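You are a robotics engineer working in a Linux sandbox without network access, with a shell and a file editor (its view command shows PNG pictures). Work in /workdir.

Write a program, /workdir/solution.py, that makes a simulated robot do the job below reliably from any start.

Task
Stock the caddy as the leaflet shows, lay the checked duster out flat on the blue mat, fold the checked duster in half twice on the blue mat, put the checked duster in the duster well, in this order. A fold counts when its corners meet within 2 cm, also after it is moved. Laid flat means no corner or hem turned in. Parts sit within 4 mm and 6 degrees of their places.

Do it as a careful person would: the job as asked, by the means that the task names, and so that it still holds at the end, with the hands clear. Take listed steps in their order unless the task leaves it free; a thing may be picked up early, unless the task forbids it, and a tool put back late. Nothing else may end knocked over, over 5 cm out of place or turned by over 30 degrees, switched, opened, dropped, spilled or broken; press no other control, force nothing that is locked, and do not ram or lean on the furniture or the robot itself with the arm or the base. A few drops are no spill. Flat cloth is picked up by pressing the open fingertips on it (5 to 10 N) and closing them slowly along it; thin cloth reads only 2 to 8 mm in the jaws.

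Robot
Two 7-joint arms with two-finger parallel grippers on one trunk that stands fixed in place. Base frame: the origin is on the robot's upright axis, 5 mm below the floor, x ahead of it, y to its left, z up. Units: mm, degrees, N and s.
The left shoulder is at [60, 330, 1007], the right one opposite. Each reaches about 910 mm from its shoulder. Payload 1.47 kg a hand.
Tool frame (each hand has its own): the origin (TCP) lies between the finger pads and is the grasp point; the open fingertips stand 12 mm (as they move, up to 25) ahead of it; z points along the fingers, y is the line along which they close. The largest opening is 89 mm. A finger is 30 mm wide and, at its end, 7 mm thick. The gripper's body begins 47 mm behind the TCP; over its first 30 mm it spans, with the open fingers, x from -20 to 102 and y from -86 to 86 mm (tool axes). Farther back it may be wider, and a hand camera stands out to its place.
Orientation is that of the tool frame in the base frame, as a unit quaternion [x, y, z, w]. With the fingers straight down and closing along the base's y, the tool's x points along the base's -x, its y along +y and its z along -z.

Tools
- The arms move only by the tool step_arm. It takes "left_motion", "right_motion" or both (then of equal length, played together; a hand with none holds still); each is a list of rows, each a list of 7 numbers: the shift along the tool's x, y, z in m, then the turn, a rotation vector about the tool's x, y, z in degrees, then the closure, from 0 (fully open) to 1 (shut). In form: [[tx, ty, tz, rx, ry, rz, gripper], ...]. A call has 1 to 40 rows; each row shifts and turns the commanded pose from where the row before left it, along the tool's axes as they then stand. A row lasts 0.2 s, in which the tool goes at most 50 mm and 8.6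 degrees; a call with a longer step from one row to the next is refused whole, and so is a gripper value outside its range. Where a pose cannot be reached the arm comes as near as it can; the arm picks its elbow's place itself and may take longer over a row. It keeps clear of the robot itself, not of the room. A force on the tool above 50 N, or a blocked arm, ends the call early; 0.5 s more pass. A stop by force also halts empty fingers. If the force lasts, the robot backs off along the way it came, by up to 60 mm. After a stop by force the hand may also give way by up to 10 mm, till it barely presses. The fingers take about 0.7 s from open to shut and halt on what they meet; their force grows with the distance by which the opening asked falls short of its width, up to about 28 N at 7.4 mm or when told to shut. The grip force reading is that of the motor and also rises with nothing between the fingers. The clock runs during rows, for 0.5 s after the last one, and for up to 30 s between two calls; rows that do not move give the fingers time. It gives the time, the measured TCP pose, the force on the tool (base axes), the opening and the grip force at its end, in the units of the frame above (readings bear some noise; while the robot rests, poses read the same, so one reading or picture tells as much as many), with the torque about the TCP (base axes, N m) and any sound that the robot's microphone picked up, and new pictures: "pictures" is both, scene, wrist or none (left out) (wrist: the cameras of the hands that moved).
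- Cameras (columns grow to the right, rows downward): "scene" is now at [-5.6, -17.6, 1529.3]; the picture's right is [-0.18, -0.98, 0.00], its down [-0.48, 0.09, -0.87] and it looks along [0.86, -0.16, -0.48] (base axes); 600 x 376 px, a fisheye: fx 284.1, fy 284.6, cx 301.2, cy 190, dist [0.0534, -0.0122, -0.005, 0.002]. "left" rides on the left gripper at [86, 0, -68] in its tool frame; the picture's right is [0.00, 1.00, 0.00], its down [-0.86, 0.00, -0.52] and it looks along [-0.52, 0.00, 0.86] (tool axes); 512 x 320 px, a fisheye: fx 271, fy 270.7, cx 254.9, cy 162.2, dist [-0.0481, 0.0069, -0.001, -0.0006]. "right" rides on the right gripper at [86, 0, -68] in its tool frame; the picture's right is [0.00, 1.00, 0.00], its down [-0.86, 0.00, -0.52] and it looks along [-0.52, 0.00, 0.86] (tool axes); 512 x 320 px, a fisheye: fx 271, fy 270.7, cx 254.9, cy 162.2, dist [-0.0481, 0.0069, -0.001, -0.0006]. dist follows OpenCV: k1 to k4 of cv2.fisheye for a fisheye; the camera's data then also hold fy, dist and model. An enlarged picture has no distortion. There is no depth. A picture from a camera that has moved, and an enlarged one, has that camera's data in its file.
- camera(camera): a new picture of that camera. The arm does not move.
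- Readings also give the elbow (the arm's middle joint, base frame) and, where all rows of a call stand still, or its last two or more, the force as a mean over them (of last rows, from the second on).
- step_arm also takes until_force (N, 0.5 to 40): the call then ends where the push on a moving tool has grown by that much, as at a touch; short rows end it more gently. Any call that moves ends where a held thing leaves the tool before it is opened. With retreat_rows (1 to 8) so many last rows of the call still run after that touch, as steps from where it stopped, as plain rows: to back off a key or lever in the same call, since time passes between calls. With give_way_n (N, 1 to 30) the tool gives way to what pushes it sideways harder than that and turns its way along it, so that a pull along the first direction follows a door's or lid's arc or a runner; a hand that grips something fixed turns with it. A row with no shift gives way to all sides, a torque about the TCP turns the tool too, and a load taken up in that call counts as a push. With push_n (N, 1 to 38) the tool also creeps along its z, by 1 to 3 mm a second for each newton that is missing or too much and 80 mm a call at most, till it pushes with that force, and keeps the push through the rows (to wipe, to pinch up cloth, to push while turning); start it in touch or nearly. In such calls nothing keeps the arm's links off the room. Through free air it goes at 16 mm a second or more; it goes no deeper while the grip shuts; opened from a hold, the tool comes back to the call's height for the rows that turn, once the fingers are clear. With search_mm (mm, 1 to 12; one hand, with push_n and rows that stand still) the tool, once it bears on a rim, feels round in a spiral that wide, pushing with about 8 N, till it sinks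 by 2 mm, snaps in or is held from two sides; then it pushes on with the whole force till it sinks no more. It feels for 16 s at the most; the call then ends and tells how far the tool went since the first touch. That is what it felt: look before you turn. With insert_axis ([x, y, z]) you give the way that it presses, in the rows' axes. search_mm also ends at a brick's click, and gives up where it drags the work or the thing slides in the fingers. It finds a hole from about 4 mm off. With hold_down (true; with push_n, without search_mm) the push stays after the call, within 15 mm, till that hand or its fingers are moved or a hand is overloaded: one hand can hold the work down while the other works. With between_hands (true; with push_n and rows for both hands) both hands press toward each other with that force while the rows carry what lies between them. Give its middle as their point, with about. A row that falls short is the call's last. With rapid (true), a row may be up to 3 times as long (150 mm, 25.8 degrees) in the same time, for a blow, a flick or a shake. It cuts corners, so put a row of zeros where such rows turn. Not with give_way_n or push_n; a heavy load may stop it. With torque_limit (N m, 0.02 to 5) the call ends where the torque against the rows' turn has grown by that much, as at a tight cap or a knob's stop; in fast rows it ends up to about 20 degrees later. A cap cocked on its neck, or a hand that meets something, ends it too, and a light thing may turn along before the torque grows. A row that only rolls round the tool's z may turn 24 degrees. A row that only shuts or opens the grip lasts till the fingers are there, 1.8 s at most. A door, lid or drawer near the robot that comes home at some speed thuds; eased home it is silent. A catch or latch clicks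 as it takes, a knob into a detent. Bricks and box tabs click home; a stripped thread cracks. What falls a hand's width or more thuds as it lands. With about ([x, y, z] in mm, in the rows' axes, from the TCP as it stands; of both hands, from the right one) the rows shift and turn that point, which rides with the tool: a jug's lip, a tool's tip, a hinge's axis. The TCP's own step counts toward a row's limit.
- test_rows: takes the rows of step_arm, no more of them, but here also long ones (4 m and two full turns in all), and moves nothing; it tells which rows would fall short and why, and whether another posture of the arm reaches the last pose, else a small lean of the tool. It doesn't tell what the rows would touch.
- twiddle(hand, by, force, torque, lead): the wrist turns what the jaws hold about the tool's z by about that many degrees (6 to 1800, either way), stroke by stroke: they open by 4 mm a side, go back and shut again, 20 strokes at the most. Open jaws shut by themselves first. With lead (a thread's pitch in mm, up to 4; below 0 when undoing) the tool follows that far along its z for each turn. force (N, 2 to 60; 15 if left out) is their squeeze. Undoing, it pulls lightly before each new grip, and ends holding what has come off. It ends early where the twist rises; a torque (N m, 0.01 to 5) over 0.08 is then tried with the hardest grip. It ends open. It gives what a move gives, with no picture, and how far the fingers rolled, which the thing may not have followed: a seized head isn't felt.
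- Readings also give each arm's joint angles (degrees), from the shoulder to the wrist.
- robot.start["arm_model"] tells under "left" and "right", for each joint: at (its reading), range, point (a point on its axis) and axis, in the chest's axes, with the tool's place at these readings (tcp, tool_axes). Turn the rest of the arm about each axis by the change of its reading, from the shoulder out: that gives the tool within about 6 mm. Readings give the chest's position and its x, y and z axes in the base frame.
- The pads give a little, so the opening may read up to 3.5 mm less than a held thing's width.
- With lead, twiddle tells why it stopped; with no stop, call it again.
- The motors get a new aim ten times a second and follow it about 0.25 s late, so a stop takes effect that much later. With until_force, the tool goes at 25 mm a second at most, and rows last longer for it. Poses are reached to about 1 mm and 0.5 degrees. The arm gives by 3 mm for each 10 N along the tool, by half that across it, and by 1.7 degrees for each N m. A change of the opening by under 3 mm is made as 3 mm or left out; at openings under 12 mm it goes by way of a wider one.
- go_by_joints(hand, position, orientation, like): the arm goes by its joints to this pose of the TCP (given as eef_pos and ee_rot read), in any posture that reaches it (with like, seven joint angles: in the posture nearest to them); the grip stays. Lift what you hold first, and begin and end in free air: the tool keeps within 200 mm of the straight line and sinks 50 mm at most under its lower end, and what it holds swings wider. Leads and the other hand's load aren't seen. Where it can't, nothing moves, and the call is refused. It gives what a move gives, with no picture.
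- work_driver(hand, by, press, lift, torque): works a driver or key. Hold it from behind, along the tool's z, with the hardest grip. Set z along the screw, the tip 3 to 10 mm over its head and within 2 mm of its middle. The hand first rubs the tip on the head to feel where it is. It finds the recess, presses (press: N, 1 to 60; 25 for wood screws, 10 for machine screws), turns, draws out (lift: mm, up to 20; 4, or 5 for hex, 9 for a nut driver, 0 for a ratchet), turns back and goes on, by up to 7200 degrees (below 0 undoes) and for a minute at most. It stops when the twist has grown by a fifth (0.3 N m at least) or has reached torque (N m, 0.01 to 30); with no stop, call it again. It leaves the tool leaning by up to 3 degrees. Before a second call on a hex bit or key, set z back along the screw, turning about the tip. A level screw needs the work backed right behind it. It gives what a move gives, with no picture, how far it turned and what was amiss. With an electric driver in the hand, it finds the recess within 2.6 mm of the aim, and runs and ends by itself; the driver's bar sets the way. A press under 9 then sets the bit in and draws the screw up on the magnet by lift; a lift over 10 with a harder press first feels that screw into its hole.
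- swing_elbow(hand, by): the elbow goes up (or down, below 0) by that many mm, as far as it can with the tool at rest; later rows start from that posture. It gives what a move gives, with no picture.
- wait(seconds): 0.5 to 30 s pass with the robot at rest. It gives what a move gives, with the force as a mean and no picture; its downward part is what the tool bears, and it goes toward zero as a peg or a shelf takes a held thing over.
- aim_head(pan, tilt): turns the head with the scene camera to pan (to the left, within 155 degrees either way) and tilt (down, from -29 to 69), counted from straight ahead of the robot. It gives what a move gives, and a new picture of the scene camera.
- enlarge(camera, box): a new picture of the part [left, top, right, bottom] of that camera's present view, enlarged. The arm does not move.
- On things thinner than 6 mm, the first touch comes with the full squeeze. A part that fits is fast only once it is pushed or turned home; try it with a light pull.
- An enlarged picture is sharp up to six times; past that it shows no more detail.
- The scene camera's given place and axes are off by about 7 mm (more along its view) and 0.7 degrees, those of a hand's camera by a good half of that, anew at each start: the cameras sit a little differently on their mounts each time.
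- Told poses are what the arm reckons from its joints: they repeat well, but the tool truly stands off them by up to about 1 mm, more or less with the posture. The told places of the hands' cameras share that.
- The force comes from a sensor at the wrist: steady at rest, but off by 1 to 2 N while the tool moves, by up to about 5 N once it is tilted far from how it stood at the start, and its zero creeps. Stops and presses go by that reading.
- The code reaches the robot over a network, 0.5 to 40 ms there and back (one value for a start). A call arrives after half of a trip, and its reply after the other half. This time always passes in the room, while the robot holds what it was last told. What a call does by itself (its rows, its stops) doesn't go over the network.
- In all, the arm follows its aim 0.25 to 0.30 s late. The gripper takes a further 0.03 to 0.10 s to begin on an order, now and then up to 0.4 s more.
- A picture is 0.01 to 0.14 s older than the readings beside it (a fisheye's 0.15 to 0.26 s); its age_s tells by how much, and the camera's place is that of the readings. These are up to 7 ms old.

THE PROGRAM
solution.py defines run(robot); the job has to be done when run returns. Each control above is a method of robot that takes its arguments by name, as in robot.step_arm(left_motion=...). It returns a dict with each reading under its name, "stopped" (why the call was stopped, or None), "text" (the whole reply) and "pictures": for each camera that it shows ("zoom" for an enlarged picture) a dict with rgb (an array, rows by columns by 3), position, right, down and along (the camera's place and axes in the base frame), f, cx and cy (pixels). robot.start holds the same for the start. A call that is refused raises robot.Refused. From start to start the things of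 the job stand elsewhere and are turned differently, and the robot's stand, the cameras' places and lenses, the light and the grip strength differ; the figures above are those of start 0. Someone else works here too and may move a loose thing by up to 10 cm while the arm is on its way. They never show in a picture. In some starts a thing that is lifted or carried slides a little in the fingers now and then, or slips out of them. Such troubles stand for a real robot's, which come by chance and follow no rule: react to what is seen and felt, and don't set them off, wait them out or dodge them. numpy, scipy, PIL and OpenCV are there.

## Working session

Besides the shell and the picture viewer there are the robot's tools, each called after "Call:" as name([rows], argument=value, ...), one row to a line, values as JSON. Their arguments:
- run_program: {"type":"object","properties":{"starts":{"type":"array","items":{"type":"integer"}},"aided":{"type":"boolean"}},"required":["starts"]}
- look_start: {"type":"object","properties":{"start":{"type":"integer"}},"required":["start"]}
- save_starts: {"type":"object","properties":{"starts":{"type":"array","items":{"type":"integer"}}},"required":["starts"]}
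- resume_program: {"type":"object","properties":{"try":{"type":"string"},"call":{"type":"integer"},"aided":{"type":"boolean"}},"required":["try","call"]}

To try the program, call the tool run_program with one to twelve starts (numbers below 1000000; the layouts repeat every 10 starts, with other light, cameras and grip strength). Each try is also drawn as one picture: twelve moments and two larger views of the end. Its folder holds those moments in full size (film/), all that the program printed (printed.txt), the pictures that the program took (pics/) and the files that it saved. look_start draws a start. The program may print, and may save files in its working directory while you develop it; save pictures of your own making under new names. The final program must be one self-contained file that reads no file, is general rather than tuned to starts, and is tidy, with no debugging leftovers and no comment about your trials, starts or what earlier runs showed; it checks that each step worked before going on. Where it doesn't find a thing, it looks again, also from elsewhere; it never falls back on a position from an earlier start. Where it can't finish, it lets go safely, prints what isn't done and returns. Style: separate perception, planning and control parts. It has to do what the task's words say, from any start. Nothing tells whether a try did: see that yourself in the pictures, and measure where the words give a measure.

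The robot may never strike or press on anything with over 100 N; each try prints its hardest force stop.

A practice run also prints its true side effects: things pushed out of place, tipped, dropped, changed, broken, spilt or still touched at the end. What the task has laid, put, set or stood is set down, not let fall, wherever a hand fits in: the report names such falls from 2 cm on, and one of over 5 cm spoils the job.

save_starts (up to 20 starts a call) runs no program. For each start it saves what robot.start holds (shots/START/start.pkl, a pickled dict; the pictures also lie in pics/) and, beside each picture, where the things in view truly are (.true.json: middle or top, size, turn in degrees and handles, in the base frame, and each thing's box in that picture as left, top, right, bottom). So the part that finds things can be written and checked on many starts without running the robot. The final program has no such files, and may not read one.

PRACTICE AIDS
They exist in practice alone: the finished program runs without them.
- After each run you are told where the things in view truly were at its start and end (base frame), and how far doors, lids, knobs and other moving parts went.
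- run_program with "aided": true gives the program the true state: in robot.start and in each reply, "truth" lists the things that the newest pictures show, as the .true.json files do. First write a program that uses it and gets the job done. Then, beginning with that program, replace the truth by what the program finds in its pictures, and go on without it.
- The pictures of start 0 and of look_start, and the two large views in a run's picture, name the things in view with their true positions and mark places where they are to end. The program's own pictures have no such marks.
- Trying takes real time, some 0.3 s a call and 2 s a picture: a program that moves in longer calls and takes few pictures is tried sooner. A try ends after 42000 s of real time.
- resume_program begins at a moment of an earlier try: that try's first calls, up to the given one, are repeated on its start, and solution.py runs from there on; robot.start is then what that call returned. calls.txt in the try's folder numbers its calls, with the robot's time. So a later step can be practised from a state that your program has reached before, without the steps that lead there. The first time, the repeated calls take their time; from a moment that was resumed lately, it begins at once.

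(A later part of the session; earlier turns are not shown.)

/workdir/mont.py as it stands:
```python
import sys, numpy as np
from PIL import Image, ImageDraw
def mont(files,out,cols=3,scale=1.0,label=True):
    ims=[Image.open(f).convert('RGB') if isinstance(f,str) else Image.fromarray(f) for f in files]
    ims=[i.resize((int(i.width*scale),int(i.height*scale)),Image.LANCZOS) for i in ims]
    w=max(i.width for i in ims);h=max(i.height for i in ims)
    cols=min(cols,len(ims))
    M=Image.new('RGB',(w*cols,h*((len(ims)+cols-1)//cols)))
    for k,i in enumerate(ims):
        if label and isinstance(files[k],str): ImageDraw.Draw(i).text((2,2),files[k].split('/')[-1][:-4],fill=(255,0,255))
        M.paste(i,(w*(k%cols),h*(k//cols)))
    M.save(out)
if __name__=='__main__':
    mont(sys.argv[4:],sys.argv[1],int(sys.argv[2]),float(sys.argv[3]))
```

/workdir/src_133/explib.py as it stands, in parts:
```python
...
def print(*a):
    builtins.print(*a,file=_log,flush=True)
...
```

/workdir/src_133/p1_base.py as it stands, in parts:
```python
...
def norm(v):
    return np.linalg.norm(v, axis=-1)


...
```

Call:
run_program(starts=[240,241,242,243,244,245,246,247,248,249])

```text
start 240: the program ran to its end; ended at 1114 s after 547 calls; force stops 0; side effects: none; picture: runs/135_start240/film.png
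truly, at the start (base frame, mm): chalk carton middle [568.0, 447.0, 799.0], turned -89.0 degrees; chalk carton middle [570.0, 359.0, 799.0], turned -89.0 degrees; chalk carton middle [572.0, 271.0, 799.0], turned -89.0 degrees; chalk carton middle [574.0, 183.0, 799.0], turned -89.0 degrees; board rubber middle [586.0, -2.0, 774.0], turned 9.0 degrees; chalk holder middle [730.0, 17.0, 808.0], turned -89.0 degrees; checked duster middle [722.0, -270.0, 763.0], its own corners [[716.0, -217.0, 746.0], [643.0, -245.0, 762.0], [757.0, -409.0, 746.0], [777.0, -230.0, 748.0]], 25% lying open; blue mat top [723.0, -257.0, 745.0], turned -89.0 degrees; duster well top [747.0, 172.0, 761.0], turned -89.0 degrees; caddy kit board middle [697.0, 242.0, 763.0], turned -89.0 degrees; blackboard caddy middle [745.0, 243.0, 774.0], turned -89.0 degrees
truly, at the end (base frame, mm): chalk carton middle [767.0, 387.0, 804.0], turned -89.0 degrees; chalk carton middle [662.0, 384.0, 804.0], turned -89.0 degrees; chalk carton middle [818.0, 388.0, 804.0], turned -89.0 degrees; chalk carton middle [714.0, 385.0, 804.0], turned -89.0 degrees; board rubber middle [789.0, 310.0, 779.0], turned 91.0 degrees; chalk holder middle [676.0, 308.0, 815.0], turned -57.0 degrees; checked duster middle [753.0, 173.0, 766.0], its own corners [[815.0, 240.0, 762.0], [818.0, 242.0, 765.0], [823.0, 238.0, 764.0], [818.0, 240.0, 764.0]], 25% lying open; blue mat top [723.0, -257.0, 745.0], turned -89.0 degrees; duster well top [747.0, 172.0, 761.0], turned -89.0 degrees

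start 241: the program ran to its end; ended at 1102 s after 525 calls; force stops 0; side effects: none; picture: runs/135_start241/film.png
truly, at the start (base frame, mm): chalk carton middle [597.0, 462.0, 785.0], turned -95.0 degrees; chalk carton middle [589.0, 375.0, 785.0], turned -95.0 degrees; chalk carton middle [581.0, 287.0, 785.0], turned -95.0 degrees; chalk carton middle [573.0, 200.0, 785.0], turned -95.0 degrees; board rubber middle [565.0, 11.0, 761.0], turned 162.0 degrees; chalk holder middle [710.0, 16.0, 795.0], turned -95.0 degrees; checked duster middle [660.0, -279.0, 747.0], its own corners [[650.0, -219.0, 733.0], [578.0, -249.0, 738.0], [689.0, -395.0, 733.0], [711.0, -234.0, 734.0]], 30% lying open; blue mat top [672.0, -255.0, 732.0], turned -95.0 degrees; duster well top [744.0, 169.0, 748.0], turned -95.0 degrees; caddy kit board middle [703.0, 244.0, 749.0], turned -95.0 degrees; blackboard caddy middle [750.0, 240.0, 760.0], turned -95.0 degrees
truly, at the end (base frame, mm): chalk carton middle [788.0, 380.0, 790.0], turned -95.0 degrees; chalk carton middle [684.0, 389.0, 790.0], turned -95.0 degrees; chalk carton middle [839.0, 375.0, 790.0], turned -96.0 degrees; chalk carton middle [736.0, 384.0, 790.0], turned -95.0 degrees; board rubber middle [801.0, 301.0, 766.0], turned -95.0 degrees; chalk holder middle [689.0, 311.0, 802.0], turned -79.0 degrees; checked duster middle [742.0, 177.0, 752.0], its own corners [[823.0, 215.0, 757.0], [826.0, 216.0, 749.0], [825.0, 219.0, 750.0], [829.0, 220.0, 751.0]], 26% lying open; blue mat top [672.0, -255.0, 732.0], turned -95.0 degrees; duster well top [744.0, 169.0, 748.0], turned -95.0 degrees

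start 242: the program ran to its end; ended at 1223 s after 507 calls; force stops 0; side effects: none; picture: runs/135_start242/film.png
truly, at the start (base frame, mm): chalk carton middle [508.0, 498.0, 799.0], turned -104.0 degrees; chalk carton middle [542.0, 382.0, 799.0], turned -88.0 degrees; chalk carton middle [544.0, 294.0, 799.0], turned -88.0 degrees; chalk carton middle [547.0, 206.0, 799.0], turned -88.0 degrees; board rubber middle [548.0, -2.0, 773.0], turned -35.0 degrees; chalk holder middle [704.0, 40.0, 809.0], turned -88.0 degrees; checked duster middle [769.0, -246.0, 761.0], its own corners [[739.0, -202.0, 747.0], [676.0, -229.0, 758.0], [813.0, -377.0, 747.0], [809.0, -207.0, 748.0]], 30% lying open; blue mat top [699.0, -234.0, 746.0], turned -88.0 degrees; duster well top [720.0, 196.0, 762.0], turned -88.0 degrees; caddy kit board middle [670.0, 265.0, 763.0], turned -88.0 degrees; blackboard caddy middle [718.0, 267.0, 774.0], turned -88.0 degrees
truly, at the end (base frame, mm): chalk carton middle [739.0, 411.0, 804.0], turned -88.0 degrees; chalk carton middle [635.0, 407.0, 804.0], turned -88.0 degrees; chalk carton middle [790.0, 412.0, 804.0], turned -88.0 degrees; chalk carton middle [686.0, 409.0, 804.0], turned -88.0 degrees; board rubber middle [760.0, 335.0, 780.0], turned 92.0 degrees; chalk holder middle [648.0, 331.0, 816.0], turned -57.0 degrees; checked duster middle [725.0, 198.0, 767.0], its own corners [[797.0, 253.0, 766.0], [795.0, 253.0, 771.0], [792.0, 261.0, 771.0], [790.0, 257.0, 775.0]], 25% lying open; blue mat top [699.0, -234.0, 746.0], turned -88.0 degrees; duster well top [720.0, 196.0, 762.0], turned -88.0 degrees

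start 243: the program ran to its end; ended at 1514 s after 734 calls; force stops 0; side effects: none; picture: runs/135_start243/film.png
truly, at the start (base frame, mm): chalk carton middle [529.0, 475.0, 798.0], turned -88.0 degrees; chalk carton middle [532.0, 387.0, 798.0], turned -88.0 degrees; chalk carton middle [534.0, 299.0, 798.0], turned -88.0 degrees; chalk carton middle [537.0, 211.0, 798.0], turned -88.0 degrees; board rubber middle [542.0, 24.0, 774.0], turned 115.0 degrees; chalk holder middle [695.0, 46.0, 808.0], turned -88.0 degrees; checked duster middle [754.0, -223.0, 763.0], its own corners [[735.0, -167.0, 745.0], [668.0, -229.0, 761.0], [812.0, -297.0, 745.0], [815.0, -184.0, 745.0]], 24% lying open; blue mat top [691.0, -228.0, 745.0], turned -88.0 degrees; duster well top [711.0, 202.0, 761.0], turned -88.0 degrees; caddy kit board middle [660.0, 271.0, 762.0], turned -88.0 degrees; blackboard caddy middle [708.0, 273.0, 773.0], turned -88.0 degrees
truly, at the end (base frame, mm): chalk carton middle [729.0, 416.0, 803.0], turned -88.0 degrees; chalk carton middle [624.0, 413.0, 803.0], turned -89.0 degrees; chalk carton middle [781.0, 417.0, 803.0], turned -88.0 degrees; chalk carton middle [676.0, 414.0, 803.0], turned -89.0 degrees; board rubber middle [751.0, 340.0, 779.0], turned 91.0 degrees; chalk holder middle [638.0, 336.0, 815.0], turned -56.0 degrees; checked duster middle [713.0, 203.0, 765.0], its own corners [[782.0, 270.0, 761.0], [780.0, 267.0, 763.0], [779.0, 272.0, 764.0], [781.0, 269.0, 766.0]], 25% lying open; blue mat top [691.0, -228.0, 745.0], turned -88.0 degrees; duster well top [711.0, 202.0, 761.0], turned -88.0 degrees

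start 244: the program ran to its end; ended at 2249 s after 1080 calls; force stops 0; side effects: none; picture: runs/135_start244/film.png
truly, at the start (base frame, mm): chalk carton middle [520.0, 564.0, 801.0], turned 79.0 degrees; chalk carton middle [562.0, 450.0, 801.0], turned -90.0 degrees; chalk carton middle [553.0, 174.0, 801.0], turned 165.0 degrees; chalk carton middle [562.0, 274.0, 801.0], turned -90.0 degrees; board rubber middle [627.0, 75.0, 776.0], turned 177.0 degrees; chalk holder middle [716.0, 105.0, 810.0], turned -90.0 degrees; checked duster middle [763.0, -196.0, 764.0], its own corners [[747.0, -145.0, 748.0], [671.0, -176.0, 763.0], [807.0, -312.0, 748.0], [799.0, -149.0, 753.0]], 29% lying open; blue mat top [704.0, -169.0, 747.0], turned -90.0 degrees; duster well top [736.0, 260.0, 763.0], turned -90.0 degrees
truly, at the end (base frame, mm): chalk carton middle [759.0, 475.0, 806.0], turned 90.0 degrees; chalk carton middle [655.0, 474.0, 806.0], turned -90.0 degrees; chalk carton middle [810.0, 475.0, 806.0], turned -90.0 degrees; chalk carton middle [707.0, 474.0, 806.0], turned -90.0 degrees; board rubber middle [781.0, 397.0, 781.0], turned -90.0 degrees; chalk holder middle [667.0, 397.0, 817.0], turned -75.0 degrees; checked duster middle [747.0, 257.0, 770.0], its own corners [[813.0, 324.0, 769.0], [810.0, 317.0, 784.0], [819.0, 312.0, 781.0], [812.0, 330.0, 767.0]], 26% lying open; blue mat top [704.0, -169.0, 747.0], turned -90.0 degrees; duster well top [736.0, 260.0, 763.0], turned -90.0 degrees

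start 245: the program ran to its end; ended at 943 s after 435 calls; force stops 0; side effects: none; picture: runs/135_start245/film.png
truly, at the start (base frame, mm): chalk carton middle [503.0, 570.0, 793.0], turned -85.0 degrees; chalk carton middle [510.0, 482.0, 793.0], turned -85.0 degrees; chalk carton middle [518.0, 395.0, 793.0], turned -85.0 degrees; chalk carton middle [525.0, 307.0, 793.0], turned -85.0 degrees; board rubber middle [534.0, 188.0, 768.0], turned 5.0 degrees; chalk holder middle [691.0, 150.0, 802.0], turned -85.0 degrees; checked duster middle [763.0, -131.0, 754.0], its own corners [[708.0, -100.0, 740.0], [682.0, -174.0, 755.0], [863.0, -171.0, 740.0], [773.0, -61.0, 740.0]], 29% lying open; blue mat top [700.0, -124.0, 739.0], turned -85.0 degrees; duster well top [698.0, 306.0, 755.0], turned -85.0 degrees
truly, at the end (base frame, mm): chalk carton middle [706.0, 522.0, 798.0], turned -85.0 degrees; chalk carton middle [602.0, 513.0, 798.0], turned -85.0 degrees; chalk carton middle [757.0, 526.0, 798.0], turned -85.0 degrees; chalk carton middle [653.0, 517.0, 798.0], turned -85.0 degrees; board rubber middle [732.0, 446.0, 773.0], turned 94.0 degrees; chalk holder middle [620.0, 437.0, 809.0], turned -70.0 degrees; checked duster middle [702.0, 308.0, 759.0], its own corners [[766.0, 375.0, 756.0], [763.0, 380.0, 759.0], [767.0, 379.0, 758.0], [766.0, 375.0, 758.0]], 25% lying open; blue mat top [700.0, -124.0, 739.0], turned -85.0 degrees; duster well top [698.0, 306.0, 755.0], turned -85.0 degrees; blackboard caddy middle [693.0, 377.0, 768.0], turned -85.0 degrees; caddy kit board middle [645.0, 373.0, 757.0], turned -85.0 degrees

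start 246: the program ran to its end; ended at 1424 s after 660 calls; force stops 0; side effects: none; picture: runs/135_start246/film.png
truly, at the start (base frame, mm): chalk carton middle [547.0, 401.0, 787.0], turned -88.0 degrees; chalk carton middle [550.0, 313.0, 787.0], turned -88.0 degrees; chalk carton middle [553.0, 225.0, 787.0], turned -88.0 degrees; chalk carton middle [556.0, 137.0, 787.0], turned -88.0 degrees; board rubber middle [547.0, 33.0, 762.0], turned -35.0 degrees; chalk holder middle [715.0, -28.0, 796.0], turned -88.0 degrees; checked duster middle [699.0, -289.0, 749.0], its own corners [[682.0, -230.0, 734.0], [615.0, -273.0, 743.0], [727.0, -416.0, 734.0], [758.0, -246.0, 736.0]], 30% lying open; blue mat top [711.0, -302.0, 733.0], turned -88.0 degrees; duster well top [730.0, 128.0, 749.0], turned -88.0 degrees
truly, at the end (base frame, mm): chalk carton middle [747.0, 343.0, 792.0], turned -88.0 degrees; chalk carton middle [643.0, 340.0, 792.0], turned -88.0 degrees; chalk carton middle [799.0, 344.0, 792.0], turned -88.0 degrees; chalk carton middle [695.0, 341.0, 792.0], turned -88.0 degrees; board rubber middle [770.0, 266.0, 767.0], turned -88.0 degrees; chalk holder middle [657.0, 262.0, 803.0], turned -75.0 degrees; checked duster middle [737.0, 130.0, 754.0], its own corners [[803.0, 204.0, 759.0], [797.0, 201.0, 763.0], [802.0, 191.0, 750.0], [785.0, 191.0, 752.0]], 25% lying open; blue mat top [711.0, -302.0, 733.0], turned -88.0 degrees; duster well top [730.0, 128.0, 749.0], turned -88.0 degrees

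start 247: the program ran to its end; ended at 2189 s after 1018 calls; force stops 0; side effects: none; picture: runs/135_start247/film.png
truly, at the start (base frame, mm): chalk carton middle [525.0, 593.0, 785.0], turned -86.0 degrees; chalk carton middle [531.0, 505.0, 785.0], turned -86.0 degrees; chalk carton middle [538.0, 418.0, 785.0], turned -86.0 degrees; chalk carton middle [557.0, 206.0, 785.0], turned 16.0 degrees; board rubber middle [623.0, 126.0, 758.0], turned 132.0 degrees; chalk holder middle [710.0, 172.0, 795.0], turned -86.0 degrees; checked duster middle [705.0, -111.0, 749.0], its own corners [[679.0, -59.0, 733.0], [618.0, -80.0, 740.0], [744.0, -180.0, 733.0], [738.0, -51.0, 739.0]], 26% lying open; blue mat top [719.0, -102.0, 732.0], turned -86.0 degrees; duster well top [719.0, 328.0, 748.0], turned -86.0 degrees; caddy kit board middle [665.0, 395.0, 749.0], turned -86.0 degrees
truly, at the end (base frame, mm): chalk carton middle [725.0, 544.0, 790.0], turned -85.0 degrees; chalk carton middle [622.0, 536.0, 790.0], turned -85.0 degrees; chalk carton middle [777.0, 549.0, 790.0], turned -86.0 degrees; chalk carton middle [674.0, 540.0, 790.0], turned 94.0 degrees; board rubber middle [753.0, 469.0, 766.0], turned 94.0 degrees; chalk holder middle [640.0, 460.0, 802.0], turned -41.0 degrees; checked duster middle [718.0, 331.0, 755.0], its own corners [[780.0, 401.0, 749.0], [768.0, 395.0, 760.0], [791.0, 400.0, 757.0], [777.0, 401.0, 757.0]], 24% lying open; blue mat top [719.0, -102.0, 732.0], turned -86.0 degrees; duster well top [718.0, 329.0, 748.0], turned -86.0 degrees; blackboard caddy middle [713.0, 400.0, 760.0], turned -86.0 degrees; caddy kit board middle [665.0, 395.0, 749.0], turned -86.0 degrees

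start 248: the program ran to its end; ended at 1468 s after 677 calls; force stops 0; side effects: none; picture: runs/135_start248/film.png
truly, at the start (base frame, mm): chalk carton middle [549.0, 411.0, 797.0], turned -90.0 degrees; chalk carton middle [549.0, 323.0, 797.0], turned -90.0 degrees; chalk carton middle [548.0, 235.0, 797.0], turned -90.0 degrees; chalk carton middle [617.0, -106.0, 756.0], turned -18.0 degrees; board rubber middle [535.0, 66.0, 773.0], turned -162.0 degrees; chalk holder middle [699.0, -24.0, 807.0], turned -90.0 degrees; checked duster middle [716.0, -341.0, 760.0], its own corners [[682.0, -305.0, 744.0], [632.0, -352.0, 758.0], [804.0, -436.0, 744.0], [738.0, -284.0, 747.0]], 26% lying open; blue mat top [684.0, -298.0, 744.0], turned -90.0 degrees; duster well top [720.0, 131.0, 760.0], turned -90.0 degrees; caddy kit board middle [673.0, 202.0, 761.0], turned -90.0 degrees
truly, at the end (base frame, mm): chalk carton middle [746.0, 345.0, 802.0], turned -90.0 degrees; chalk carton middle [642.0, 345.0, 802.0], turned -91.0 degrees; chalk carton middle [798.0, 345.0, 802.0], turned -91.0 degrees; chalk carton middle [695.0, 345.0, 802.0], turned -90.0 degrees; board rubber middle [766.0, 268.0, 778.0], turned -91.0 degrees; chalk holder middle [653.0, 269.0, 814.0], turned -60.0 degrees; checked duster middle [720.0, 137.0, 763.0], its own corners [[792.0, 180.0, 770.0], [802.0, 186.0, 767.0], [806.0, 174.0, 765.0], [806.0, 175.0, 760.0]], 26% lying open; blue mat top [684.0, -298.0, 744.0], turned -90.0 degrees; duster well top [720.0, 131.0, 760.0], turned -90.0 degrees

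start 249: the program ran to its end; ended at 1778 s after 851 calls; force stops 0; side effects: none; picture: runs/135_start249/film.png
truly, at the start (base frame, mm): chalk carton middle [485.0, 726.0, 747.0], turned 35.0 degrees; chalk carton middle [528.0, 544.0, 789.0], turned -86.0 degrees; chalk carton middle [535.0, 456.0, 789.0], turned -86.0 degrees; chalk carton middle [541.0, 368.0, 789.0], turned -86.0 degrees; board rubber middle [581.0, 165.0, 762.0], turned 116.0 degrees; chalk holder middle [707.0, 210.0, 798.0], turned -86.0 degrees; checked duster middle [790.0, -103.0, 752.0], its own corners [[773.0, -45.0, 736.0], [697.0, -81.0, 742.0], [850.0, -187.0, 736.0], [838.0, -42.0, 736.0]], 30% lying open; blue mat top [714.0, -64.0, 735.0], turned -86.0 degrees; duster well top [715.0, 366.0, 751.0], turned -86.0 degrees
truly, at the end (base frame, mm): chalk carton middle [724.0, 582.0, 794.0], turned -86.0 degrees; chalk carton middle [620.0, 574.0, 794.0], turned -86.0 degrees; chalk carton middle [775.0, 586.0, 794.0], turned -85.0 degrees; chalk carton middle [671.0, 578.0, 794.0], turned -86.0 degrees; board rubber middle [750.0, 506.0, 769.0], turned 94.0 degrees; chalk holder middle [637.0, 498.0, 805.0], turned -55.0 degrees; checked duster middle [721.0, 366.0, 757.0], its own corners [[785.0, 439.0, 760.0], [790.0, 437.0, 760.0], [780.0, 439.0, 758.0], [786.0, 438.0, 761.0]], 24% lying open; blue mat top [714.0, -64.0, 735.0], turned -86.0 degrees; duster well top [715.0, 366.0, 751.0], turned -86.0 degrees; caddy kit board middle [662.0, 434.0, 753.0], turned -86.0 degrees; blackboard caddy middle [710.0, 437.0, 764.0], turned -86.0 degrees
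```

```bash
cd /workdir && cat tmp/fp.py; ls runs/135_start244; cat runs/135_start24*/printed.txt | head; python3 - <<'E'
import numpy as np, itertools
C={240:[[815.0, 240.0, 762.0], [818.0, 242.0, 765.0], [823.0, 238.0, 764.0], [818.0, 240.0, 764.0]],
241:[[823.0, 215.0, 757.0], [826.0, 216.0, 749.0], [825.0, 219.0, 750.0], [829.0, 220.0, 751.0]],
242:[[797.0, 253.0, 766.0], [795.0, 253.0, 771.0], [792.0, 261.0, 771.0], [790.0, 257.0, 775.0]],
243:[[782.0, 270.0, 761.0], [780.0, 267.0, 763.0], [779.0, 272.0, 764.0], [781.0, 269.0, 766.0]],
244:[[813.0, 324.0, 769.0], [810.0, 317.0, 784.0], [819.0, 312.0, 781.0], [812.0, 330.0, 767.0]],
245:[[766.0, 375.0, 756.0], [763.0, 380.0, 759.0], [767.0, 379.0, 758.0], [766.0, 375.0, 758.0]],
246:[[803.0, 204.0, 759.0], [797.0, 201.0, 763.0], [802.0, 191.0, 750.0], [785.0, 191.0, 752.0]],
247:[[780.0, 401.0, 749.0], [768.0, 395.0, 760.0], [791.0, 400.0, 757.0], [777.0, 401.0, 757.0]],
248:[[792.0, 180.0, 770.0], [802.0, 186.0, 767.0], [806.0, 174.0, 765.0], [806.0, 175.0, 760.0]],
249:[[785.0, 439.0, 760.0], [790.0, 437.0, 760.0], [780.0, 439.0, 758.0], [786.0, 438.0, 761.0]]}
for k,c in C.items():
    c=np.array(c); print(k, round(max(np.linalg.norm(a-b) for a,b in itertools.combinations(c,2)),1), round(max(np.linalg.norm((a-b)[:2]) for a,b in itertools.combinations(c,2)),1), round(np.linalg.norm(c-c.mean(0),axis=1).max(),1))
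E
```

```text
import glob,json,sys,numpy as np
sys.path.insert(0,'/workdir')
from mont import mont
def zooms(run):
    out=[]
    for f in sorted(glob.glob(f'/workdir/runs/{run}/pics/*_zoom.json'),key=lambda f:int(f.split('/')[-1].split('_')[0])):
        j=json.load(open(f)); out.append((f[:-5]+'.png',j))
    return out
def heads(run): return [f for f,j in zooms(run) if j['position'][2]>1400]
if __name__=='__main__':
    H=heads(sys.argv[1]); print(len(H),[int(f.split('/')[-1].split('_')[0]) for f in H])
calls.txt
film
film.png
pics
printed.txt
solution.py
240 8.5 8.2 4.9
241 9.8 7.8 6.4
242 12.1 9.4 6.6
243 5.2 5.1 3.0
244 23.9 19.3 12.5
245 6.6 5.8 3.9
246 23.3 22.2 13.7
247 23.7 23.5 12.5
248 17.9 15.2 10.6
249 10.4 10.2 5.6
```

```bash
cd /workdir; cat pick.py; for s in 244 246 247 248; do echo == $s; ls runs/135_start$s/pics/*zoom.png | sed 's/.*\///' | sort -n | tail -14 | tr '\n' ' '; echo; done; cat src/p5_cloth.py
```

```text
"""pick.py size cols run:n,n,n[:crop] ..."""
from lib import *
size,cols=int(sys.argv[1]),int(sys.argv[2]); ims=[]
for a in sys.argv[3:]:
    r,ns=a.split(':')
    for n in ns.split(','):
        if not os.path.exists(f'runs/{r}/v{int(n.rstrip("z")):03d}.pkl'): continue
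        z=n.endswith('z'); v=lv(r,int(n.rstrip('z'))); im=bright(v.img).copy(); K=tk(v)
        for k,c in zip(K,((0,255,0),(255,0,255),(0,255,255),(255,255,255))): cv2.circle(im,tuple(int(a) for a in np.clip(v.project(k),-99,999)),2 if z else 3,c,-1)
        if z:
            t=[t for t in v.d['truth'] if t['name']=='checked duster'][0]; u=v.project(np.array(t['centre'])); h=int(max(np.abs(v.project(np.array(t['corners']))-u).max()*1.25,70)); im=cv2.getRectSubPix(im,(2*h,2*h),tuple(map(float,u)))
        im=cv2.resize(im,(size,size),interpolation=cv2.INTER_AREA); cv2.putText(im,f"{r.split('start')[-1]}:{n} {v.d['tag']}",(2,12),0,.42,(255,0,255),1); ims.append(im)
mont(ims,'/workdir/tmp/a.png',cols)
== 244
1087_zoom.png 1096_zoom.png 1098_zoom.png 1108_zoom.png 1110_zoom.png 1112_zoom.png 1114_zoom.png 1123_zoom.png 1125_zoom.png 1127_zoom.png 1130_zoom.png 1132_zoom.png 1146_zoom.png 1148_zoom.png 
== 246
652_zoom.png 662_zoom.png 665_zoom.png 675_zoom.png 677_zoom.png 679_zoom.png 681_zoom.png 690_zoom.png 692_zoom.png 694_zoom.png 696_zoom.png 698_zoom.png 715_zoom.png 717_zoom.png 
== 247
1020_zoom.png 1029_zoom.png 1031_zoom.png 1041_zoom.png 1043_zoom.png 1045_zoom.png 1047_zoom.png 1056_zoom.png 1059_zoom.png 1061_zoom.png 1063_zoom.png 1065_zoom.png 1080_zoom.png 1082_zoom.png 
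== 248
670_zoom.png 681_zoom.png 683_zoom.png 693_zoom.png 695_zoom.png 697_zoom.png 699_zoom.png 708_zoom.png 710_zoom.png 713_zoom.png 715_zoom.png 717_zoom.png 731_zoom.png 733_zoom.png 


# ======================================================================================
# Perception: the duster
# ======================================================================================

@dataclass
class Tip:
    """A pointed place of the duster's outline, and the direction into the cloth.

    bluntness is how much is missing of a square point, and lopsidedness how far the cloth behind it lies to its
    left. trueness is how well the checks there suit a corner.
    """
    p: np.ndarray
    inward: np.ndarray
    bluntness: float = 0.0
    lopsidedness: float = 0.0
    trueness: float = 1.0

    @property
    def apex(self):
        """Where the very corner is to be expected, which a curled tip does not show."""
        aside, outward = 0.7 * self.lopsidedness, np.clip(self.bluntness / 5, 0, 2.5)
        return self.p + aside * np.cross(UP, self.inward) - outward * self.inward


class Silhouette:
    """The duster as a view shows it on a level plane, drawn with one pixel per mm.

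    It is looked for within half (x, y) of the frame's origin, where nothing else has so much warmth of colour.
    What has less than least_light of its brightness is the floor. Of several patches the largest counts, or else
    the one that is nearest to near.
    """

    def __init__(self, view, frame, half, least_warmth=0.25, least_light=0.0, near=None):
        self.view, self.frame, self.half = view, frame, np.asarray(half, float)
        self.rgb = view.plan(view.rgb, frame.shifted(2 * UP), self.half, 1.0)
        red, green, blue = cv2.split(cv2.GaussianBlur(self.rgb, (0, 0), 0.9))
        warmth = (red - blue - 3) / (red + blue + 1)
        warm = (warmth > least_warmth) & (red > 0.8 * green)
        warm &= red >= least_light * np.percentile(red[warm], 95) if warm.any() else False
        warm = cv2.morphologyEx(warm.astype(np.uint8), cv2.MORPH_OPEN, np.ones((3, 3), np.uint8))
        warm = cv2.morphologyEx(warm, cv2.MORPH_CLOSE, cv2.getStructuringElement(cv2.MORPH_ELLIPSE, (9, 9)))
        contours = cv2.findContours(warm, cv2.RETR_EXTERNAL, cv2.CHAIN_APPROX_NONE)[0]
        contour = max((c for c in contours if cv2.contourArea(c) > 80), key=lambda c: self.merit(c, near),
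                      default=np.zeros((1, 1, 2), np.int32))
        self.share = cv2.contourArea(contour) / DUSTER_SIZE ** 2
        self.mask = cv2.drawContours(np.zeros_like(warm), [contour], -1, 1, -1)
        self.warmth = float(np.median(warmth[self.mask > 0]))
        self.outline = self.points_at(even_loop(contour[:, 0].astype(float)))
        self.middle = self.outline.mean(0)
        self.weave = weave_directions(green / (red + 1), self.mask)
        self.checks = red_lines(green / (red + 1), self.mask)

    def merit(self, contour, near):
        if near is None:
            return cv2.contourArea(contour)
        return cv2.pointPolygonTest(contour, self.pixels_at(near).tolist(), True)

    def points_at(self, pixels):
        return self.frame(np.insert(pixels[..., ::-1] - self.half, 2, 0, axis=-1))

    def pixels_at(self, points):
        return (self.frame.local(points)[..., :2] + self.half)[..., ::-1]

    def tip_at(self, index):
        ahead, behind = (self.outline[(index + s * np.arange(20, 45)) % len(self.outline)].mean(0) for s in (1, -1))
        point = self.outline[index]
        return Tip(point, unit(np.cross(UP, unit(ahead - point) - unit(behind - point))),
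                   trueness=self.corner_likeness(point, heading(ahead - point), heading(behind - point)))

    def corner_likeness(self, point, first, second):
        """How well the red lines match those of a corner whose hems leave point with about these headings."""
        grid = np.array(list(itertools.product(np.arange(5, 76, 2.5), repeat=2)))
        weights = np.exp(-norm(grid / 78) ** 2)
        weights /= weights.sum()

        def standardised(values):
            values = values - (values @ weights)[..., None]
            return values / np.sqrt(values ** 2 @ weights + 1e-4)[..., None]

        ideal = standardised(ideal_checks(grid))
        grids = grid + np.array(list(itertools.product(range(-8, 9, 4), repeat=2)))[:, None]
        hems = [[toward(first + a), toward(second + b)] for a, b in itertools.product((-10, 0, 10), repeat=2)]
        seen = sample(self.checks, self.pixels_at(point + grids @ np.array(hems)[:, None]))
        return float((standardised(seen) * ideal @ weights).max())

    def tips(self, arm=22):
        """The places where the outline turns outward by more than 30 degrees."""
        ahead, behind = (unit(np.roll(self.outline, -k, 0) - self.outline) for k in (arm, -arm))
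        bend = np.degrees(np.arctan2(np.cross(-behind, ahead)[:, 2], np.sum(-behind * ahead, -1)))
        peaks = np.flatnonzero((bend > 30) & (bend == ndimage.maximum_filter1d(bend, 2 * arm, mode="wrap")))
        return [self.tip_at(index) for index in peaks]

    def extreme(self, way):
        return self.tip_at((self.outline @ way).argmax())

    def inner_points(self):
        """Points well within the outline, the innermost first."""
        depths = cv2.distanceTransform(self.mask, cv2.DIST_L2, 3)[::12, ::12]
        return self.points_at(12.0 * np.argwhere(depths > 12)[np.argsort(-depths[depths > 12]), ::-1])

    def refind(self, tip, reach):
        """The tip as this view shows it: the outline's outermost point near there, or None."""
        offset = self.outline - tip.p
        outward = -offset @ tip.inward - 0.3 * np.abs(offset @ np.cross(UP, tip.inward))
        best = np.where(norm(offset) < reach + 5, outward, -np.inf).argmax()
        if norm(offset[best]) >= reach:
            return None
        depths, asides = np.arange(5, 50, 2.0), np.arange(-90, 91)
        across = self.outline[best] + depths[:, None, None] * tip.inward + np.outer(asides, np.cross(UP, tip.inward))
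        cloth = sample(self.mask.astype(np.float32), self.pixels_at(across))
        widths = cloth.sum(1) + 1e-6
        return Tip(self.outline[best], tip.inward, float(np.median((widths / 2 - depths)[depths >= 25])),
                   float(np.mean((cloth @ asides / widths)[depths < 20])))

    def corners(self):
        """The corners of the four-sided figure that fits the outline: near right, far right, far left, near left."""
        points = self.frame.local(self.outline)[:, :2].astype(np.float32)
        quad = cv2.boxPoints(cv2.minAreaRect(points))
        quad = quad[::-1] if cv2.contourArea(quad, oriented=True) < 0 else quad
        for _ in range(3):
            lines = [fit_side(points, a, b) for a, b in zip(quad, np.roll(quad, -1, 0))]
            crossings = np.cross(np.roll(lines, 1, 0), lines)
            if np.abs(crossings[:, 2]).min() > 0.5:
                quad = crossings[:, :2] / crossings[:, 2:]
        quad = self.frame(np.insert(np.roll(quad, -quad.sum(1).argmin(), 0), 2, 0, axis=1))
        inward = unit(unit(np.roll(quad, 1, 0) - quad) + unit(np.roll(quad, -1, 0) - quad))
        return list(map(Tip, quad, inward))

    def quad(self):
        return np.array([corner.p for corner in self.corners])

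    def sides(self):
        """The lengths of the right, far, left and near side."""
        return norm(np.roll(self.quad(), -1, 0) - self.quad())

    def skew(self):
        """How far the near and the far side are turned against the frame."""
        return heading([-1, -1, 1, 1] @ self.quad()) - 90 - self.frame.yaw

    def gaps(self, points):
        """How far points lie from the outline."""
        return norm(np.asarray(points)[:, None] - self.outline[::2]).min(1)

    def raggedness(self):
        """The greatest distance from the sides of the four-sided figure to the outline."""
        quad = self.quad()
        return float(self.gaps(np.linspace(quad, np.roll(quad, -1, 0), 30)[3:-3].reshape(-1, 3)).max())

    def lies_open(self, raggedness):
        """A hem that is turned in shortens two sides, or leaves a bay in the outline."""
        return self.share > 0.95 and self.sides().min() > DUSTER_SIZE - 12 and self.raggedness() < raggedness

    def has_layers(self, layers):
        """Whether the outline is that of the duster, neatly laid in so many layers."""
        return 0.9 < self.share * layers < 1.24 and self.raggedness() < 28

    def setback(self, corner):
        """How far the top layer, as its checks tell, stays behind the layers under it at this corner."""
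        hems = np.array([turn_z(angle) @ corner.inward for angle in (-45, 45)])
        outline = (self.outline - corner.p) @ hems.T
        outermost = outline[norm(outline) < norm(outline).min() + 40].min(0)
        grid, shifts = (np.array(list(itertools.product(span, repeat=2))) for span in (range(14, 52, 2), range(-6, 30)))
        seen = sample(self.checks, self.pixels_at(corner.p + (outermost + grid + shifts[:, None]) @ hems))
        return shifts[(seen @ (ideal_checks(grid) - ideal_checks(grid).mean())).argmax()].max()

    def hem_likeness(self, a, b):
        """How well the stretch between two tips passes for a whole hem: from corner to corner along the checks."""
        length, line = norm(b.p - a.p), np.linspace(a.p, b.p, 60)
        inward = unit(np.cross(UP, b.p - a.p))
        inward *= np.sign(inward @ (self.middle - a.p))
        weave = sample(self.weave, self.pixels_at(line[:, None] + np.arange(8, 50, 2)[:, None] * inward)).reshape(-1, 2)
        aligned = weave.sum(0) @ toward(4 * (heading(b.p - a.p) - self.frame.yaw))[:2] / (norm(weave).sum() + 1e-9)
        depths = (self.outline - a.p) @ inward
        jutting = np.ptp(self.outline[depths < 60] @ unit(b.p - a.p)) - length - depths.min()
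        return (2 * (a.trueness + b.trueness) + 1.2 * aligned - jutting / 70
                + min(length, DUSTER_SIZE) / 150 - max(length - DUSTER_SIZE - 15, 0) / 16)


def even_loop(pixels):
    """A closed contour, smoothed and spaced by one pixel; it runs anticlockwise as seen from above."""
    smooth = ndimage.gaussian_filter1d(pixels, 1.5, axis=0, mode="wrap")
    if cv2.contourArea(smooth.astype(np.float32), oriented=True) > 0:
        smooth = smooth[::-1]
    closed = np.vstack([smooth, smooth[:1]])
    along = np.r_[0, np.cumsum(norm(np.diff(closed, axis=0)))]
    return np.stack([np.interp(np.arange(max(along[-1], 1)), along, values) for values in closed.T], -1)


def fit_side(points, a, b):
    """The line (in homogeneous form) through the points along the middle of the stretch from a to b."""
    way = unit(b - a)
    along, across = (points - a) @ way / max(norm(b - a), 1), (points - a) @ [-way[1], way[0]]
    near = points[(np.abs(along - 0.5) < 0.36) & (np.abs(across) < 45)]
    dx, dy, x, y = cv2.fitLine(near, cv2.DIST_HUBER, 0, 0.01, 0.01).ravel() if len(near) > 10 else (*way, *a)
    return vec(-dy, dx, x * dy - y * dx)


def weave_directions(greenness, mask):
    """For each pixel a vector at four times the heading of the red lines there, as long as they are strong."""
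    along_x, along_y = (ndimage.gaussian_filter(greenness, 1.5, order=order) for order in ((1, 0), (0, 1)))
    slope = along_x + 1j * along_y
    fourfold = slope ** 4 / (np.abs(slope) ** 2 + 1e-12) * cv2.erode(mask, np.ones((11, 11), np.uint8))
    return np.dstack([fourfold.real, fourfold.imag]).astype(np.float32)


def ideal_checks(places):
    """How red the duster is at these distances from two of its hems."""
    return np.exp(-(wrap(places - CHECK_MARGIN, CHECK_PITCH) / 5.6) ** 2).max(-1)


def red_lines(greenness, mask):
    """For each pixel of the cloth how red it is, from 0 on the yellow ground to 1 on the lines."""
    inside = cv2.erode(mask, np.ones((5, 5), np.uint8)) > 0
    red, yellow = np.percentile(greenness[inside] if inside.any() else greenness, [4, 60])
    redness = np.clip((yellow - greenness) / (yellow - red + 1e-6), 0, 1) * inside
    return cv2.GaussianBlur(redness.astype(np.float32), (0, 0), 2.5)


def cloth_pattern(view, frame, half):
    """The duster's shape and checks round the origin of frame, whatever the light."""
    rgb = view.plan(view.rgb, frame.shifted(2 * UP), (half, half), 1.0)
    red, green, blue = cv2.split(cv2.GaussianBlur(rgb, (0, 0), 1.2))
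    return np.dstack([np.clip((red - blue) / (red + blue + 1), 0, 0.4), 2 * np.clip(1 - green / (red + 1), 0, 0.4)])


def follow_corner(corner, before, after, shift, reach=30):
    """Where a corner has got to between two views, having moved by about shift."""
    frame = Pose(corner.p + 14 * corner.inward)
    likeness = cv2.matchTemplate(cloth_pattern(after, frame.shifted(shift), 26 + reach),
                                 cloth_pattern(before, frame, 26), cv2.TM_CCOEFF_NORMED)
    log("follow", likeness.max())  # DEV
    if likeness.max() < 0.85:
        raise Trouble("a corner of the duster was lost from sight")
    return corner.apex + shift + [*np.subtract(np.unravel_index(likeness.argmax(), likeness.shape), reach), 0]


def leaflet_foot(view, mat):
    """How far back (x in its frame) the mat is free of the leaflet."""
    white = view.plan(view.likeness("white"), mat, MAT_SIZE / 2 - [0, 6], 1.0) > 0.5
    covered = ndimage.binary_opening(white, np.ones((5, 15))).any(1)
    return min([x for x in np.flatnonzero(covered) - MAT_SIZE[0] / 2 if x > 120], default=MAT_SIZE[0] / 2)
```

```bash
cd /workdir && cat src/p75_clothplan.py
```

```text
# ======================================================================================
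# Planning: holding the duster
# ======================================================================================

PINCH_HOVER, PINCH_OVERHANG, RELEASE_OPENING, SMOOTHING_SPAN, SMOOTHING_LIFT = 70, 9, 16, 50, 200
DOUBLED_CLOTH, LAYER = 1.25, 1.1


@dataclass
class Pinch(Option):
    """A way to pinch the cloth: the fingers close along way and meet at point, while the hand moves by shift."""
    point: np.ndarray
    way: np.ndarray
    opening: float
    shift: np.ndarray
    tip: Tip = None

    @property
    def yaw(self):
        return tool_coordinates(self.hand, self.pose)[3]

    @property
    def tilt(self):
        return float(np.degrees(np.arcsin(self.pose.R[2, 0])))

    def yaw_for(self, way, point):
        """The yaw that turns the pinch this way at point, as far as the wrist rolls with ease."""
        ahead = azimuth(self.hand, point)
        return ahead + np.clip(wrap(self.yaw + heading(way) - heading(self.way) - ahead), -120, 120)

    def aimed_at(self, tip, deeper):
        """The same pinch for a tip that lies a little elsewhere, gathering so much more."""
        move = tip.p - self.tip.p + deeper * self.way
        return Pinch(self.hand, self.pose.shifted(move), self.cost, self.point + move, self.way, self.opening + deeper,
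                     self.shift + deeper / 2 * self.way, tip)

    def leaned(self, lean):
        """The same pinch with the fingers pointing a little toward lean, which raises the finger on that side."""
        return replace(self, pose=Pose(self.point, leaning(lean)) * self.pose.shifted(-self.point))

    def strain(self, way, point):
        """How hard it is on the wrist to turn the pinch this way at point."""
        roll = abs(wrap(self.yaw + heading(way) - heading(self.way) - azimuth(self.hand, point)))
        return 0.1 * roll + 0.6 * max(roll - 120, 0)


def pinch_options(hand, point, way, opening, relief, shift=np.zeros(3), least_tilt=-16):
    """The poses in which both fingertips stand on the mat for this pinch."""
    options = []
    for yaw, tilt in itertools.product(heading(way) + vec(-90, 90), range(least_tilt, 53, 4)):
        R = tool_pose(point, yaw, tilt * toward(yaw)).R
        pose = Pose(point - R @ [-13 * np.clip(R[2, 0] / 0.17, -1, 1), 0, fingertip_lead(0)], R)
        opened = pose.shifted(-shift + (fingertip_lead(opening) - fingertip_lead(0)) * -R[:, 2])
        if reachable(hand, pose) and reachable(hand, opened) and relief.under_hand(opened, opening) > -4:
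            options.append(Pinch(hand, pose, abs(tilt) + 0.1 * abs(wrist_roll(hand, pose)), point, way, opening, shift))
    return options


def tip_options(hand, tip, depth, relief, goal=None):
    """The ways to gather so much cloth at a tip against the inner finger. goal tells where the tip will go."""
    options, opening = [], depth + PINCH_OVERHANG
    for skew in range(-45, 46, 15):
        way = turn_z(skew) @ tip.inward
        point = tip.p + 7 * tip.inward + (depth - 7) * way
        for pinch in pinch_options(hand, point, way, opening, relief, opening / 2 * way):
            pinch.tip = tip
            pinch.cost += skew ** 2 / 40 + (pinch.strain(goal.inward, goal.p) if goal else 0)
            options.append(pinch)
    return options


def smoothing_options(hand, start, outward, relief):
    """The ways to set the shut fingers down at start and to open them, so that one holds and one strokes outward."""
    options = []
    for skew in range(-30, 31, 15):
        shift = SMOOTHING_SPAN / 2 * turn_z(skew) @ outward
        options += [replace(p, cost=p.cost + skew ** 2 / 30, opening=0, shift=shift + 1.5 * UP).leaned(3.5 * p.way)
                    for p in pinch_options(hand, start + shift, unit(shift), SMOOTHING_SPAN, relief)]
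    return options


def pinning_options(hand, corner, relief):
    """The ways to hold the open cloth down, as near to a corner as may be."""
    points = [corner.p + np.array([turn_z(angle) @ corner.inward for angle in (-45, 45)]).T @ depths
              for depths in itertools.product((70, 145, 220), repeat=2)]
    return [replace(p, cost=p.cost / 2 + norm(point - corner.p) / 30) for point in points
            for p in pinch_options(hand, point, toward(azimuth(hand, point) + 90), 40, relief)]


def plan_smoothing(corner, relief):
    """A stroke for one hand and a hold for the other one, or None."""
    plans = []
    for hand, other in itertools.permutations(HANDS):
        with contextlib.suppress(Trouble):
            plans.append(choose([smoothing_options(hand, corner.p + 30 * corner.inward, -corner.inward, relief),
                                 pinning_options(other, corner, relief)], rises=(-PINCH_HOVER, 0, 100, SMOOTHING_LIFT)))
    return min(plans, key=lambda plan: sum(option.cost for option in plan.values()), default=None)


def holding_options(pinch, relief, before, point, yaw, slant=(0, 0), weights=(1, 1)):
    """The tool poses that hold the pinched cloth at point, with no part of the fingertips below it.

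    slant holds the leans, along and across the pads, that suit the cloth best, and weights how much each matters.
    before is the hand's last pose.
    """
    held, options = pinch.pose.local(pinch.point), []
    fingers = np.vstack([box.corners() for box in hand_boxes(RELEASE_OPENING) if box.kind == "finger"])
    for change in itertools.product(range(-54, 67, 6), range(-60, 61, 6)):
        tilt, roll = np.add(slant, change)
        R = turn_z(yaw) @ leaning([0, roll]) @ leaning([tilt, 0]) @ FINGERS_DOWN
        pose = Pose(at_height(point - R @ held, point[2] - (fingers @ R[2]).min()), R)
        if reachable(pinch.hand, pose) and relief.under_hand(pose, RELEASE_OPENING) > 0:
            swing = np.degrees(norm(R[:, 2] - before.R[:, 2]))
            options.append(Option(pinch.hand, pose, norm(np.multiply(change, weights)) ** 2 + 0.5 * swing ** 2))
    return options


def plan_route(pinches, stations, relief):
    """Tool paths that take the pinched cloth through stations: for each hand a list of (point, yaw[, slant])."""
    paths = {hand: [pinch.pose] for hand, pinch in pinches.items()}
    for step in zip(*(stations[hand] for hand in pinches)):
        chosen = choose([holding_options(pinch, relief, paths[hand][-1], *station)
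                         for (hand, pinch), station in zip(pinches.items(), step)])
        for hand, option in chosen.items():
            paths[hand].append(option.pose)
    return {hand: path[1:] for hand, path in paths.items()}


def displacement(start, goal, spin):
    """The motion that takes start to goal and turns things about it by spin."""
    return Pose(goal, turn_z(spin)) * Pose(-start)


def shoving_options(hand, point, way, opening, motions, relief):
    """The ways to stand the open fingers on the cloth from which the hand can follow all the motions."""
    options = []
    for press in pinch_options(hand, point, way, opening, relief):
        poses = [motion * press.pose for motion in motions]
        rolls = np.unwrap([wrist_roll(hand, pose) for pose in (press.pose, *poses)], period=360)
        if np.abs(rolls).max() < 140 and all(reachable(hand, pose) for pose in poses):
            options.append(press)
    return options


def plan_fetching(points, relief):
    """Pinch and path for the left hand to take the cloth at one of these points and to trail it onto the mat.

    The ground has to be level there, so that the fingers catch nothing that lies under the cloth.
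    """
    for point in points:
        if relief.unevenness(point, 32) > 2:
            continue
        point = point - relief.clearance(point[None]) * UP
        options = [p for way in range(0, 180, 45) for p in pinch_options("left", point, toward(way), 40, relief)]
        if options:
            pinches = choose([options])
            line = [point + 360 * UP, *(relief.mat([-60, y, z]) for y, z in ((130, 370), (100, 200), (10, 20)))]
            return pinches, plan_route(pinches, {"left": [(p, pinches["left"].yaw) for p in line]}, relief)
    raise Trouble("the duster was not found")


def plan_putting_back(poses, mat):
    """Paths that lift hanging cloth over the table, wherever it is held, and lower it onto the mat; all alike."""
    places = mat.local([pose.p for pose in poses.values()])
    lead = vec(places[:, 0].max(), places[:, 1].mean(), places[:, 2].min())
    room = max(150 - np.ptp(places[:, 1]) / 2, 0)
    side = np.clip(lead[1], -room, room)
    shifts = (np.array([at_height(lead, 320), (-20, side, 320), (50, side, 45)]) - lead) @ mat.R.T
    return {hand: [within_reach(hand, pose.shifted(shift)) for shift in shifts] for hand, pose in poses.items()}


def wheeling(starts, goals, share):
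    """Where two points are after this share of a motion in which the line between them turns evenly."""
    first, last = starts[0] - starts[1], goals[0] - goals[1]
    middle = (1 - share) * starts.mean(0) + share * goals.mean(0)
    span = (1 - share) * norm(first) + share * norm(last)
    return middle + np.outer((0.5, -0.5), span * toward(heading(first) + share * wrap(heading(last) - heading(first))))


def probing_pose(hand, corner, depth):
    """The tool pose in which the shut fingertips reach just so far into a corner, along each of its two sides."""
    sides = [turn_z(angle) @ corner.inward for angle in (-45, 45)]
    rolls = [wrap(heading(side) - azimuth(hand, corner.p), 180) for side in sides]
    widths = (15, 7) if abs(rolls[0]) < abs(rolls[1]) else (7, 15)
    place = corner.p + np.subtract(depth, widths) @ sides + fingertip_lead(0) * UP
    return tool_pose(place, azimuth(hand, corner.p) + min(rolls, key=abs))


def peek_pose(hand, point):
    """A tool pose that puts the hand's camera straight above point, or as nearly so as the arm reaches."""
    yaw = azimuth(hand, point)
    for short, tilt in itertools.product(range(0, 150, 15), range(20, 50, 4)):
        R = tool_pose(point, yaw, tilt * toward(yaw)).R
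        pose = Pose(point + 210 * UP - short * toward(yaw) - R @ CAMERA_PLACE, R)
        if spare_reach(hand, pose) >= 0:
            return pose
    raise Trouble(f"the {hand} hand cannot get there to look")


def fold_misfit(corners):
    """How far apart corners that lie like this would end up after a perfect first fold."""
    line = unit(corners[2] + corners[3] - corners[0] - corners[1])
    return max(abs((corners[1] - corners[0]) @ line), abs((corners[2] - corners[3]) @ line))


# A hem that juts out over the table's front edge is taken by its faces, from the sides. Places are in the mat's frame.
OVERHANGS, SCOOP_DEPTHS = {1: 15, 2: 18, 4: 22}, {1: 28, 2: 32, 4: 36}
SCOOP_X, SCOOP_OPENING, SIDE_RELEASE = TABLE_EDGE - 19, 85, 30
OUTWARD = {"left": 1, "right": -1}
# Stations of the lower fingertips: how far ahead, outward and up, and by how much the hem has been turned over.
SCOOPING = ((-32, 5, 70, 0), (-32, 5, -40, 0), (-1, 5, -40, 0))
RAISING = ((0, 5, -30, 0), (0, 5, -18, 0), (0, 5, 0, 0))
PULLING = ((-5, -1, 25, 10), (-75, -1, 70, 35))
WITHDRAWING = ((0, 4, 11, 180), (0, 48, 37, 180), (-20, 60, 110, 160), (-40, 80, 220, 100))
# The share of the way from there to the free corners, the height and the turn.
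TURNING_OVER = ((0.26, 115, 65), (0.5, 145, 95), (0.74, 100, 130), (0.93, 50, 160), (0.985, 28, 172), (1, 16, 180))
# How far the free corners follow the pull, and how far they creep as the upper half comes down.
PULLED, CREEP = vec(-98, 0, 0), vec(3.5, 0, 0)
# Where the held corners pass in the caddy's frame, and the heading in which the cloth trails there.
STOWING_TRAIL = (((-195, -215, 45), -80), ((-150, -100, 52), -120), ((-85, -15, 48), -140), ((-20, 37, 28), -140),
                 ((32, 63, 5), -135))


def side_pose(hand, relief, tip, roll, opening=0):
    """A tool pose that points inward with the lower fingertip at tip. As it rolls, the camera passes underneath.

    It stands steeper or higher where something is in the way. It points a little ahead where it is below the
    table's edge, and where the arm is too short.
    """
    side, mat = OUTWARD[hand], relief.mat
    for stretch, rise, lean, ahead in itertools.product((0, 24), (0, 6, 12), range(56, 44, -2), range(0, 25, 2)):
        way = mat.yaw - side * (90 - stretch - ahead - np.interp(tip[2], (-30, -18), (10, 0)))
        R = tool_pose(mat.p, way + side * (90 + roll), lean * toward(way)).R
        pose = Pose(mat(tip + rise * UP) - R @ [0, -np.sign(R[2, 1]) * opening / 2, fingertip_lead(opening)], R)
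        if spare_reach(hand, pose) > 5 and (tip[0] < TABLE_EDGE or relief.under_hand(pose, opening) > 0):
            return pose
    raise Trouble(f"the {hand} hand cannot get to the hem")


def side_paths(relief, places, stations, opening=0):
    """For each hand its poses at these stations, counted from its place."""
    return {hand: [side_pose(hand, relief, place + vec(x, OUTWARD[hand] * y, z), roll, opening)
                   for x, y, z, roll in stations] for hand, place in places.items()}


def best_fold(held, free, weights):
    """The half turn about a crease that brings the held corners nearest to the free ones."""
    middle = np.average((held + free) / 2, 0, weights)
    folds = [Pose(middle, turn(180 * toward(way))) * Pose(-middle) for way in np.arange(75, 105, 0.2)]
    return min(folds, key=lambda fold: norm(fold(held) - free) ** 2 @ weights)


def plan_turning_over(relief, grips, places):
    """The arcs round the crease on which the hands go from the end of the pull to their places, the hem just slack."""
    starts = {hand: grip + [PULLING[-1][0], 0, 0] for hand, grip in grips.items()}
    mean_span, paths = np.mean([norm(places[hand] - starts[hand]) for hand in HANDS]), {}
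    for hand, start in starts.items():
        span = places[hand] - start
        scale = norm(span) / mean_span
        paths[hand] = [side_pose(hand, relief, start + share * span + [0, -OUTWARD[hand], scale * z], roll)
                       for share, z, roll in TURNING_OVER]
    return paths


def plan_stowing(pose, caddy, relief):
    """The left hand's path from pose: it leads the held corners to the well, and across it."""
    hold = Pinch("left", pose, 0, pose(fingertip_lead(0) * UP), pose.R[:, 1], 0, np.zeros(3))
    stations = [(caddy(point), caddy.yaw + way + 45, (0, -25), (1.5, 1)) for point, way in STOWING_TRAIL]
    return plan_route({"left": hold}, {"left": stations}, relief)
```

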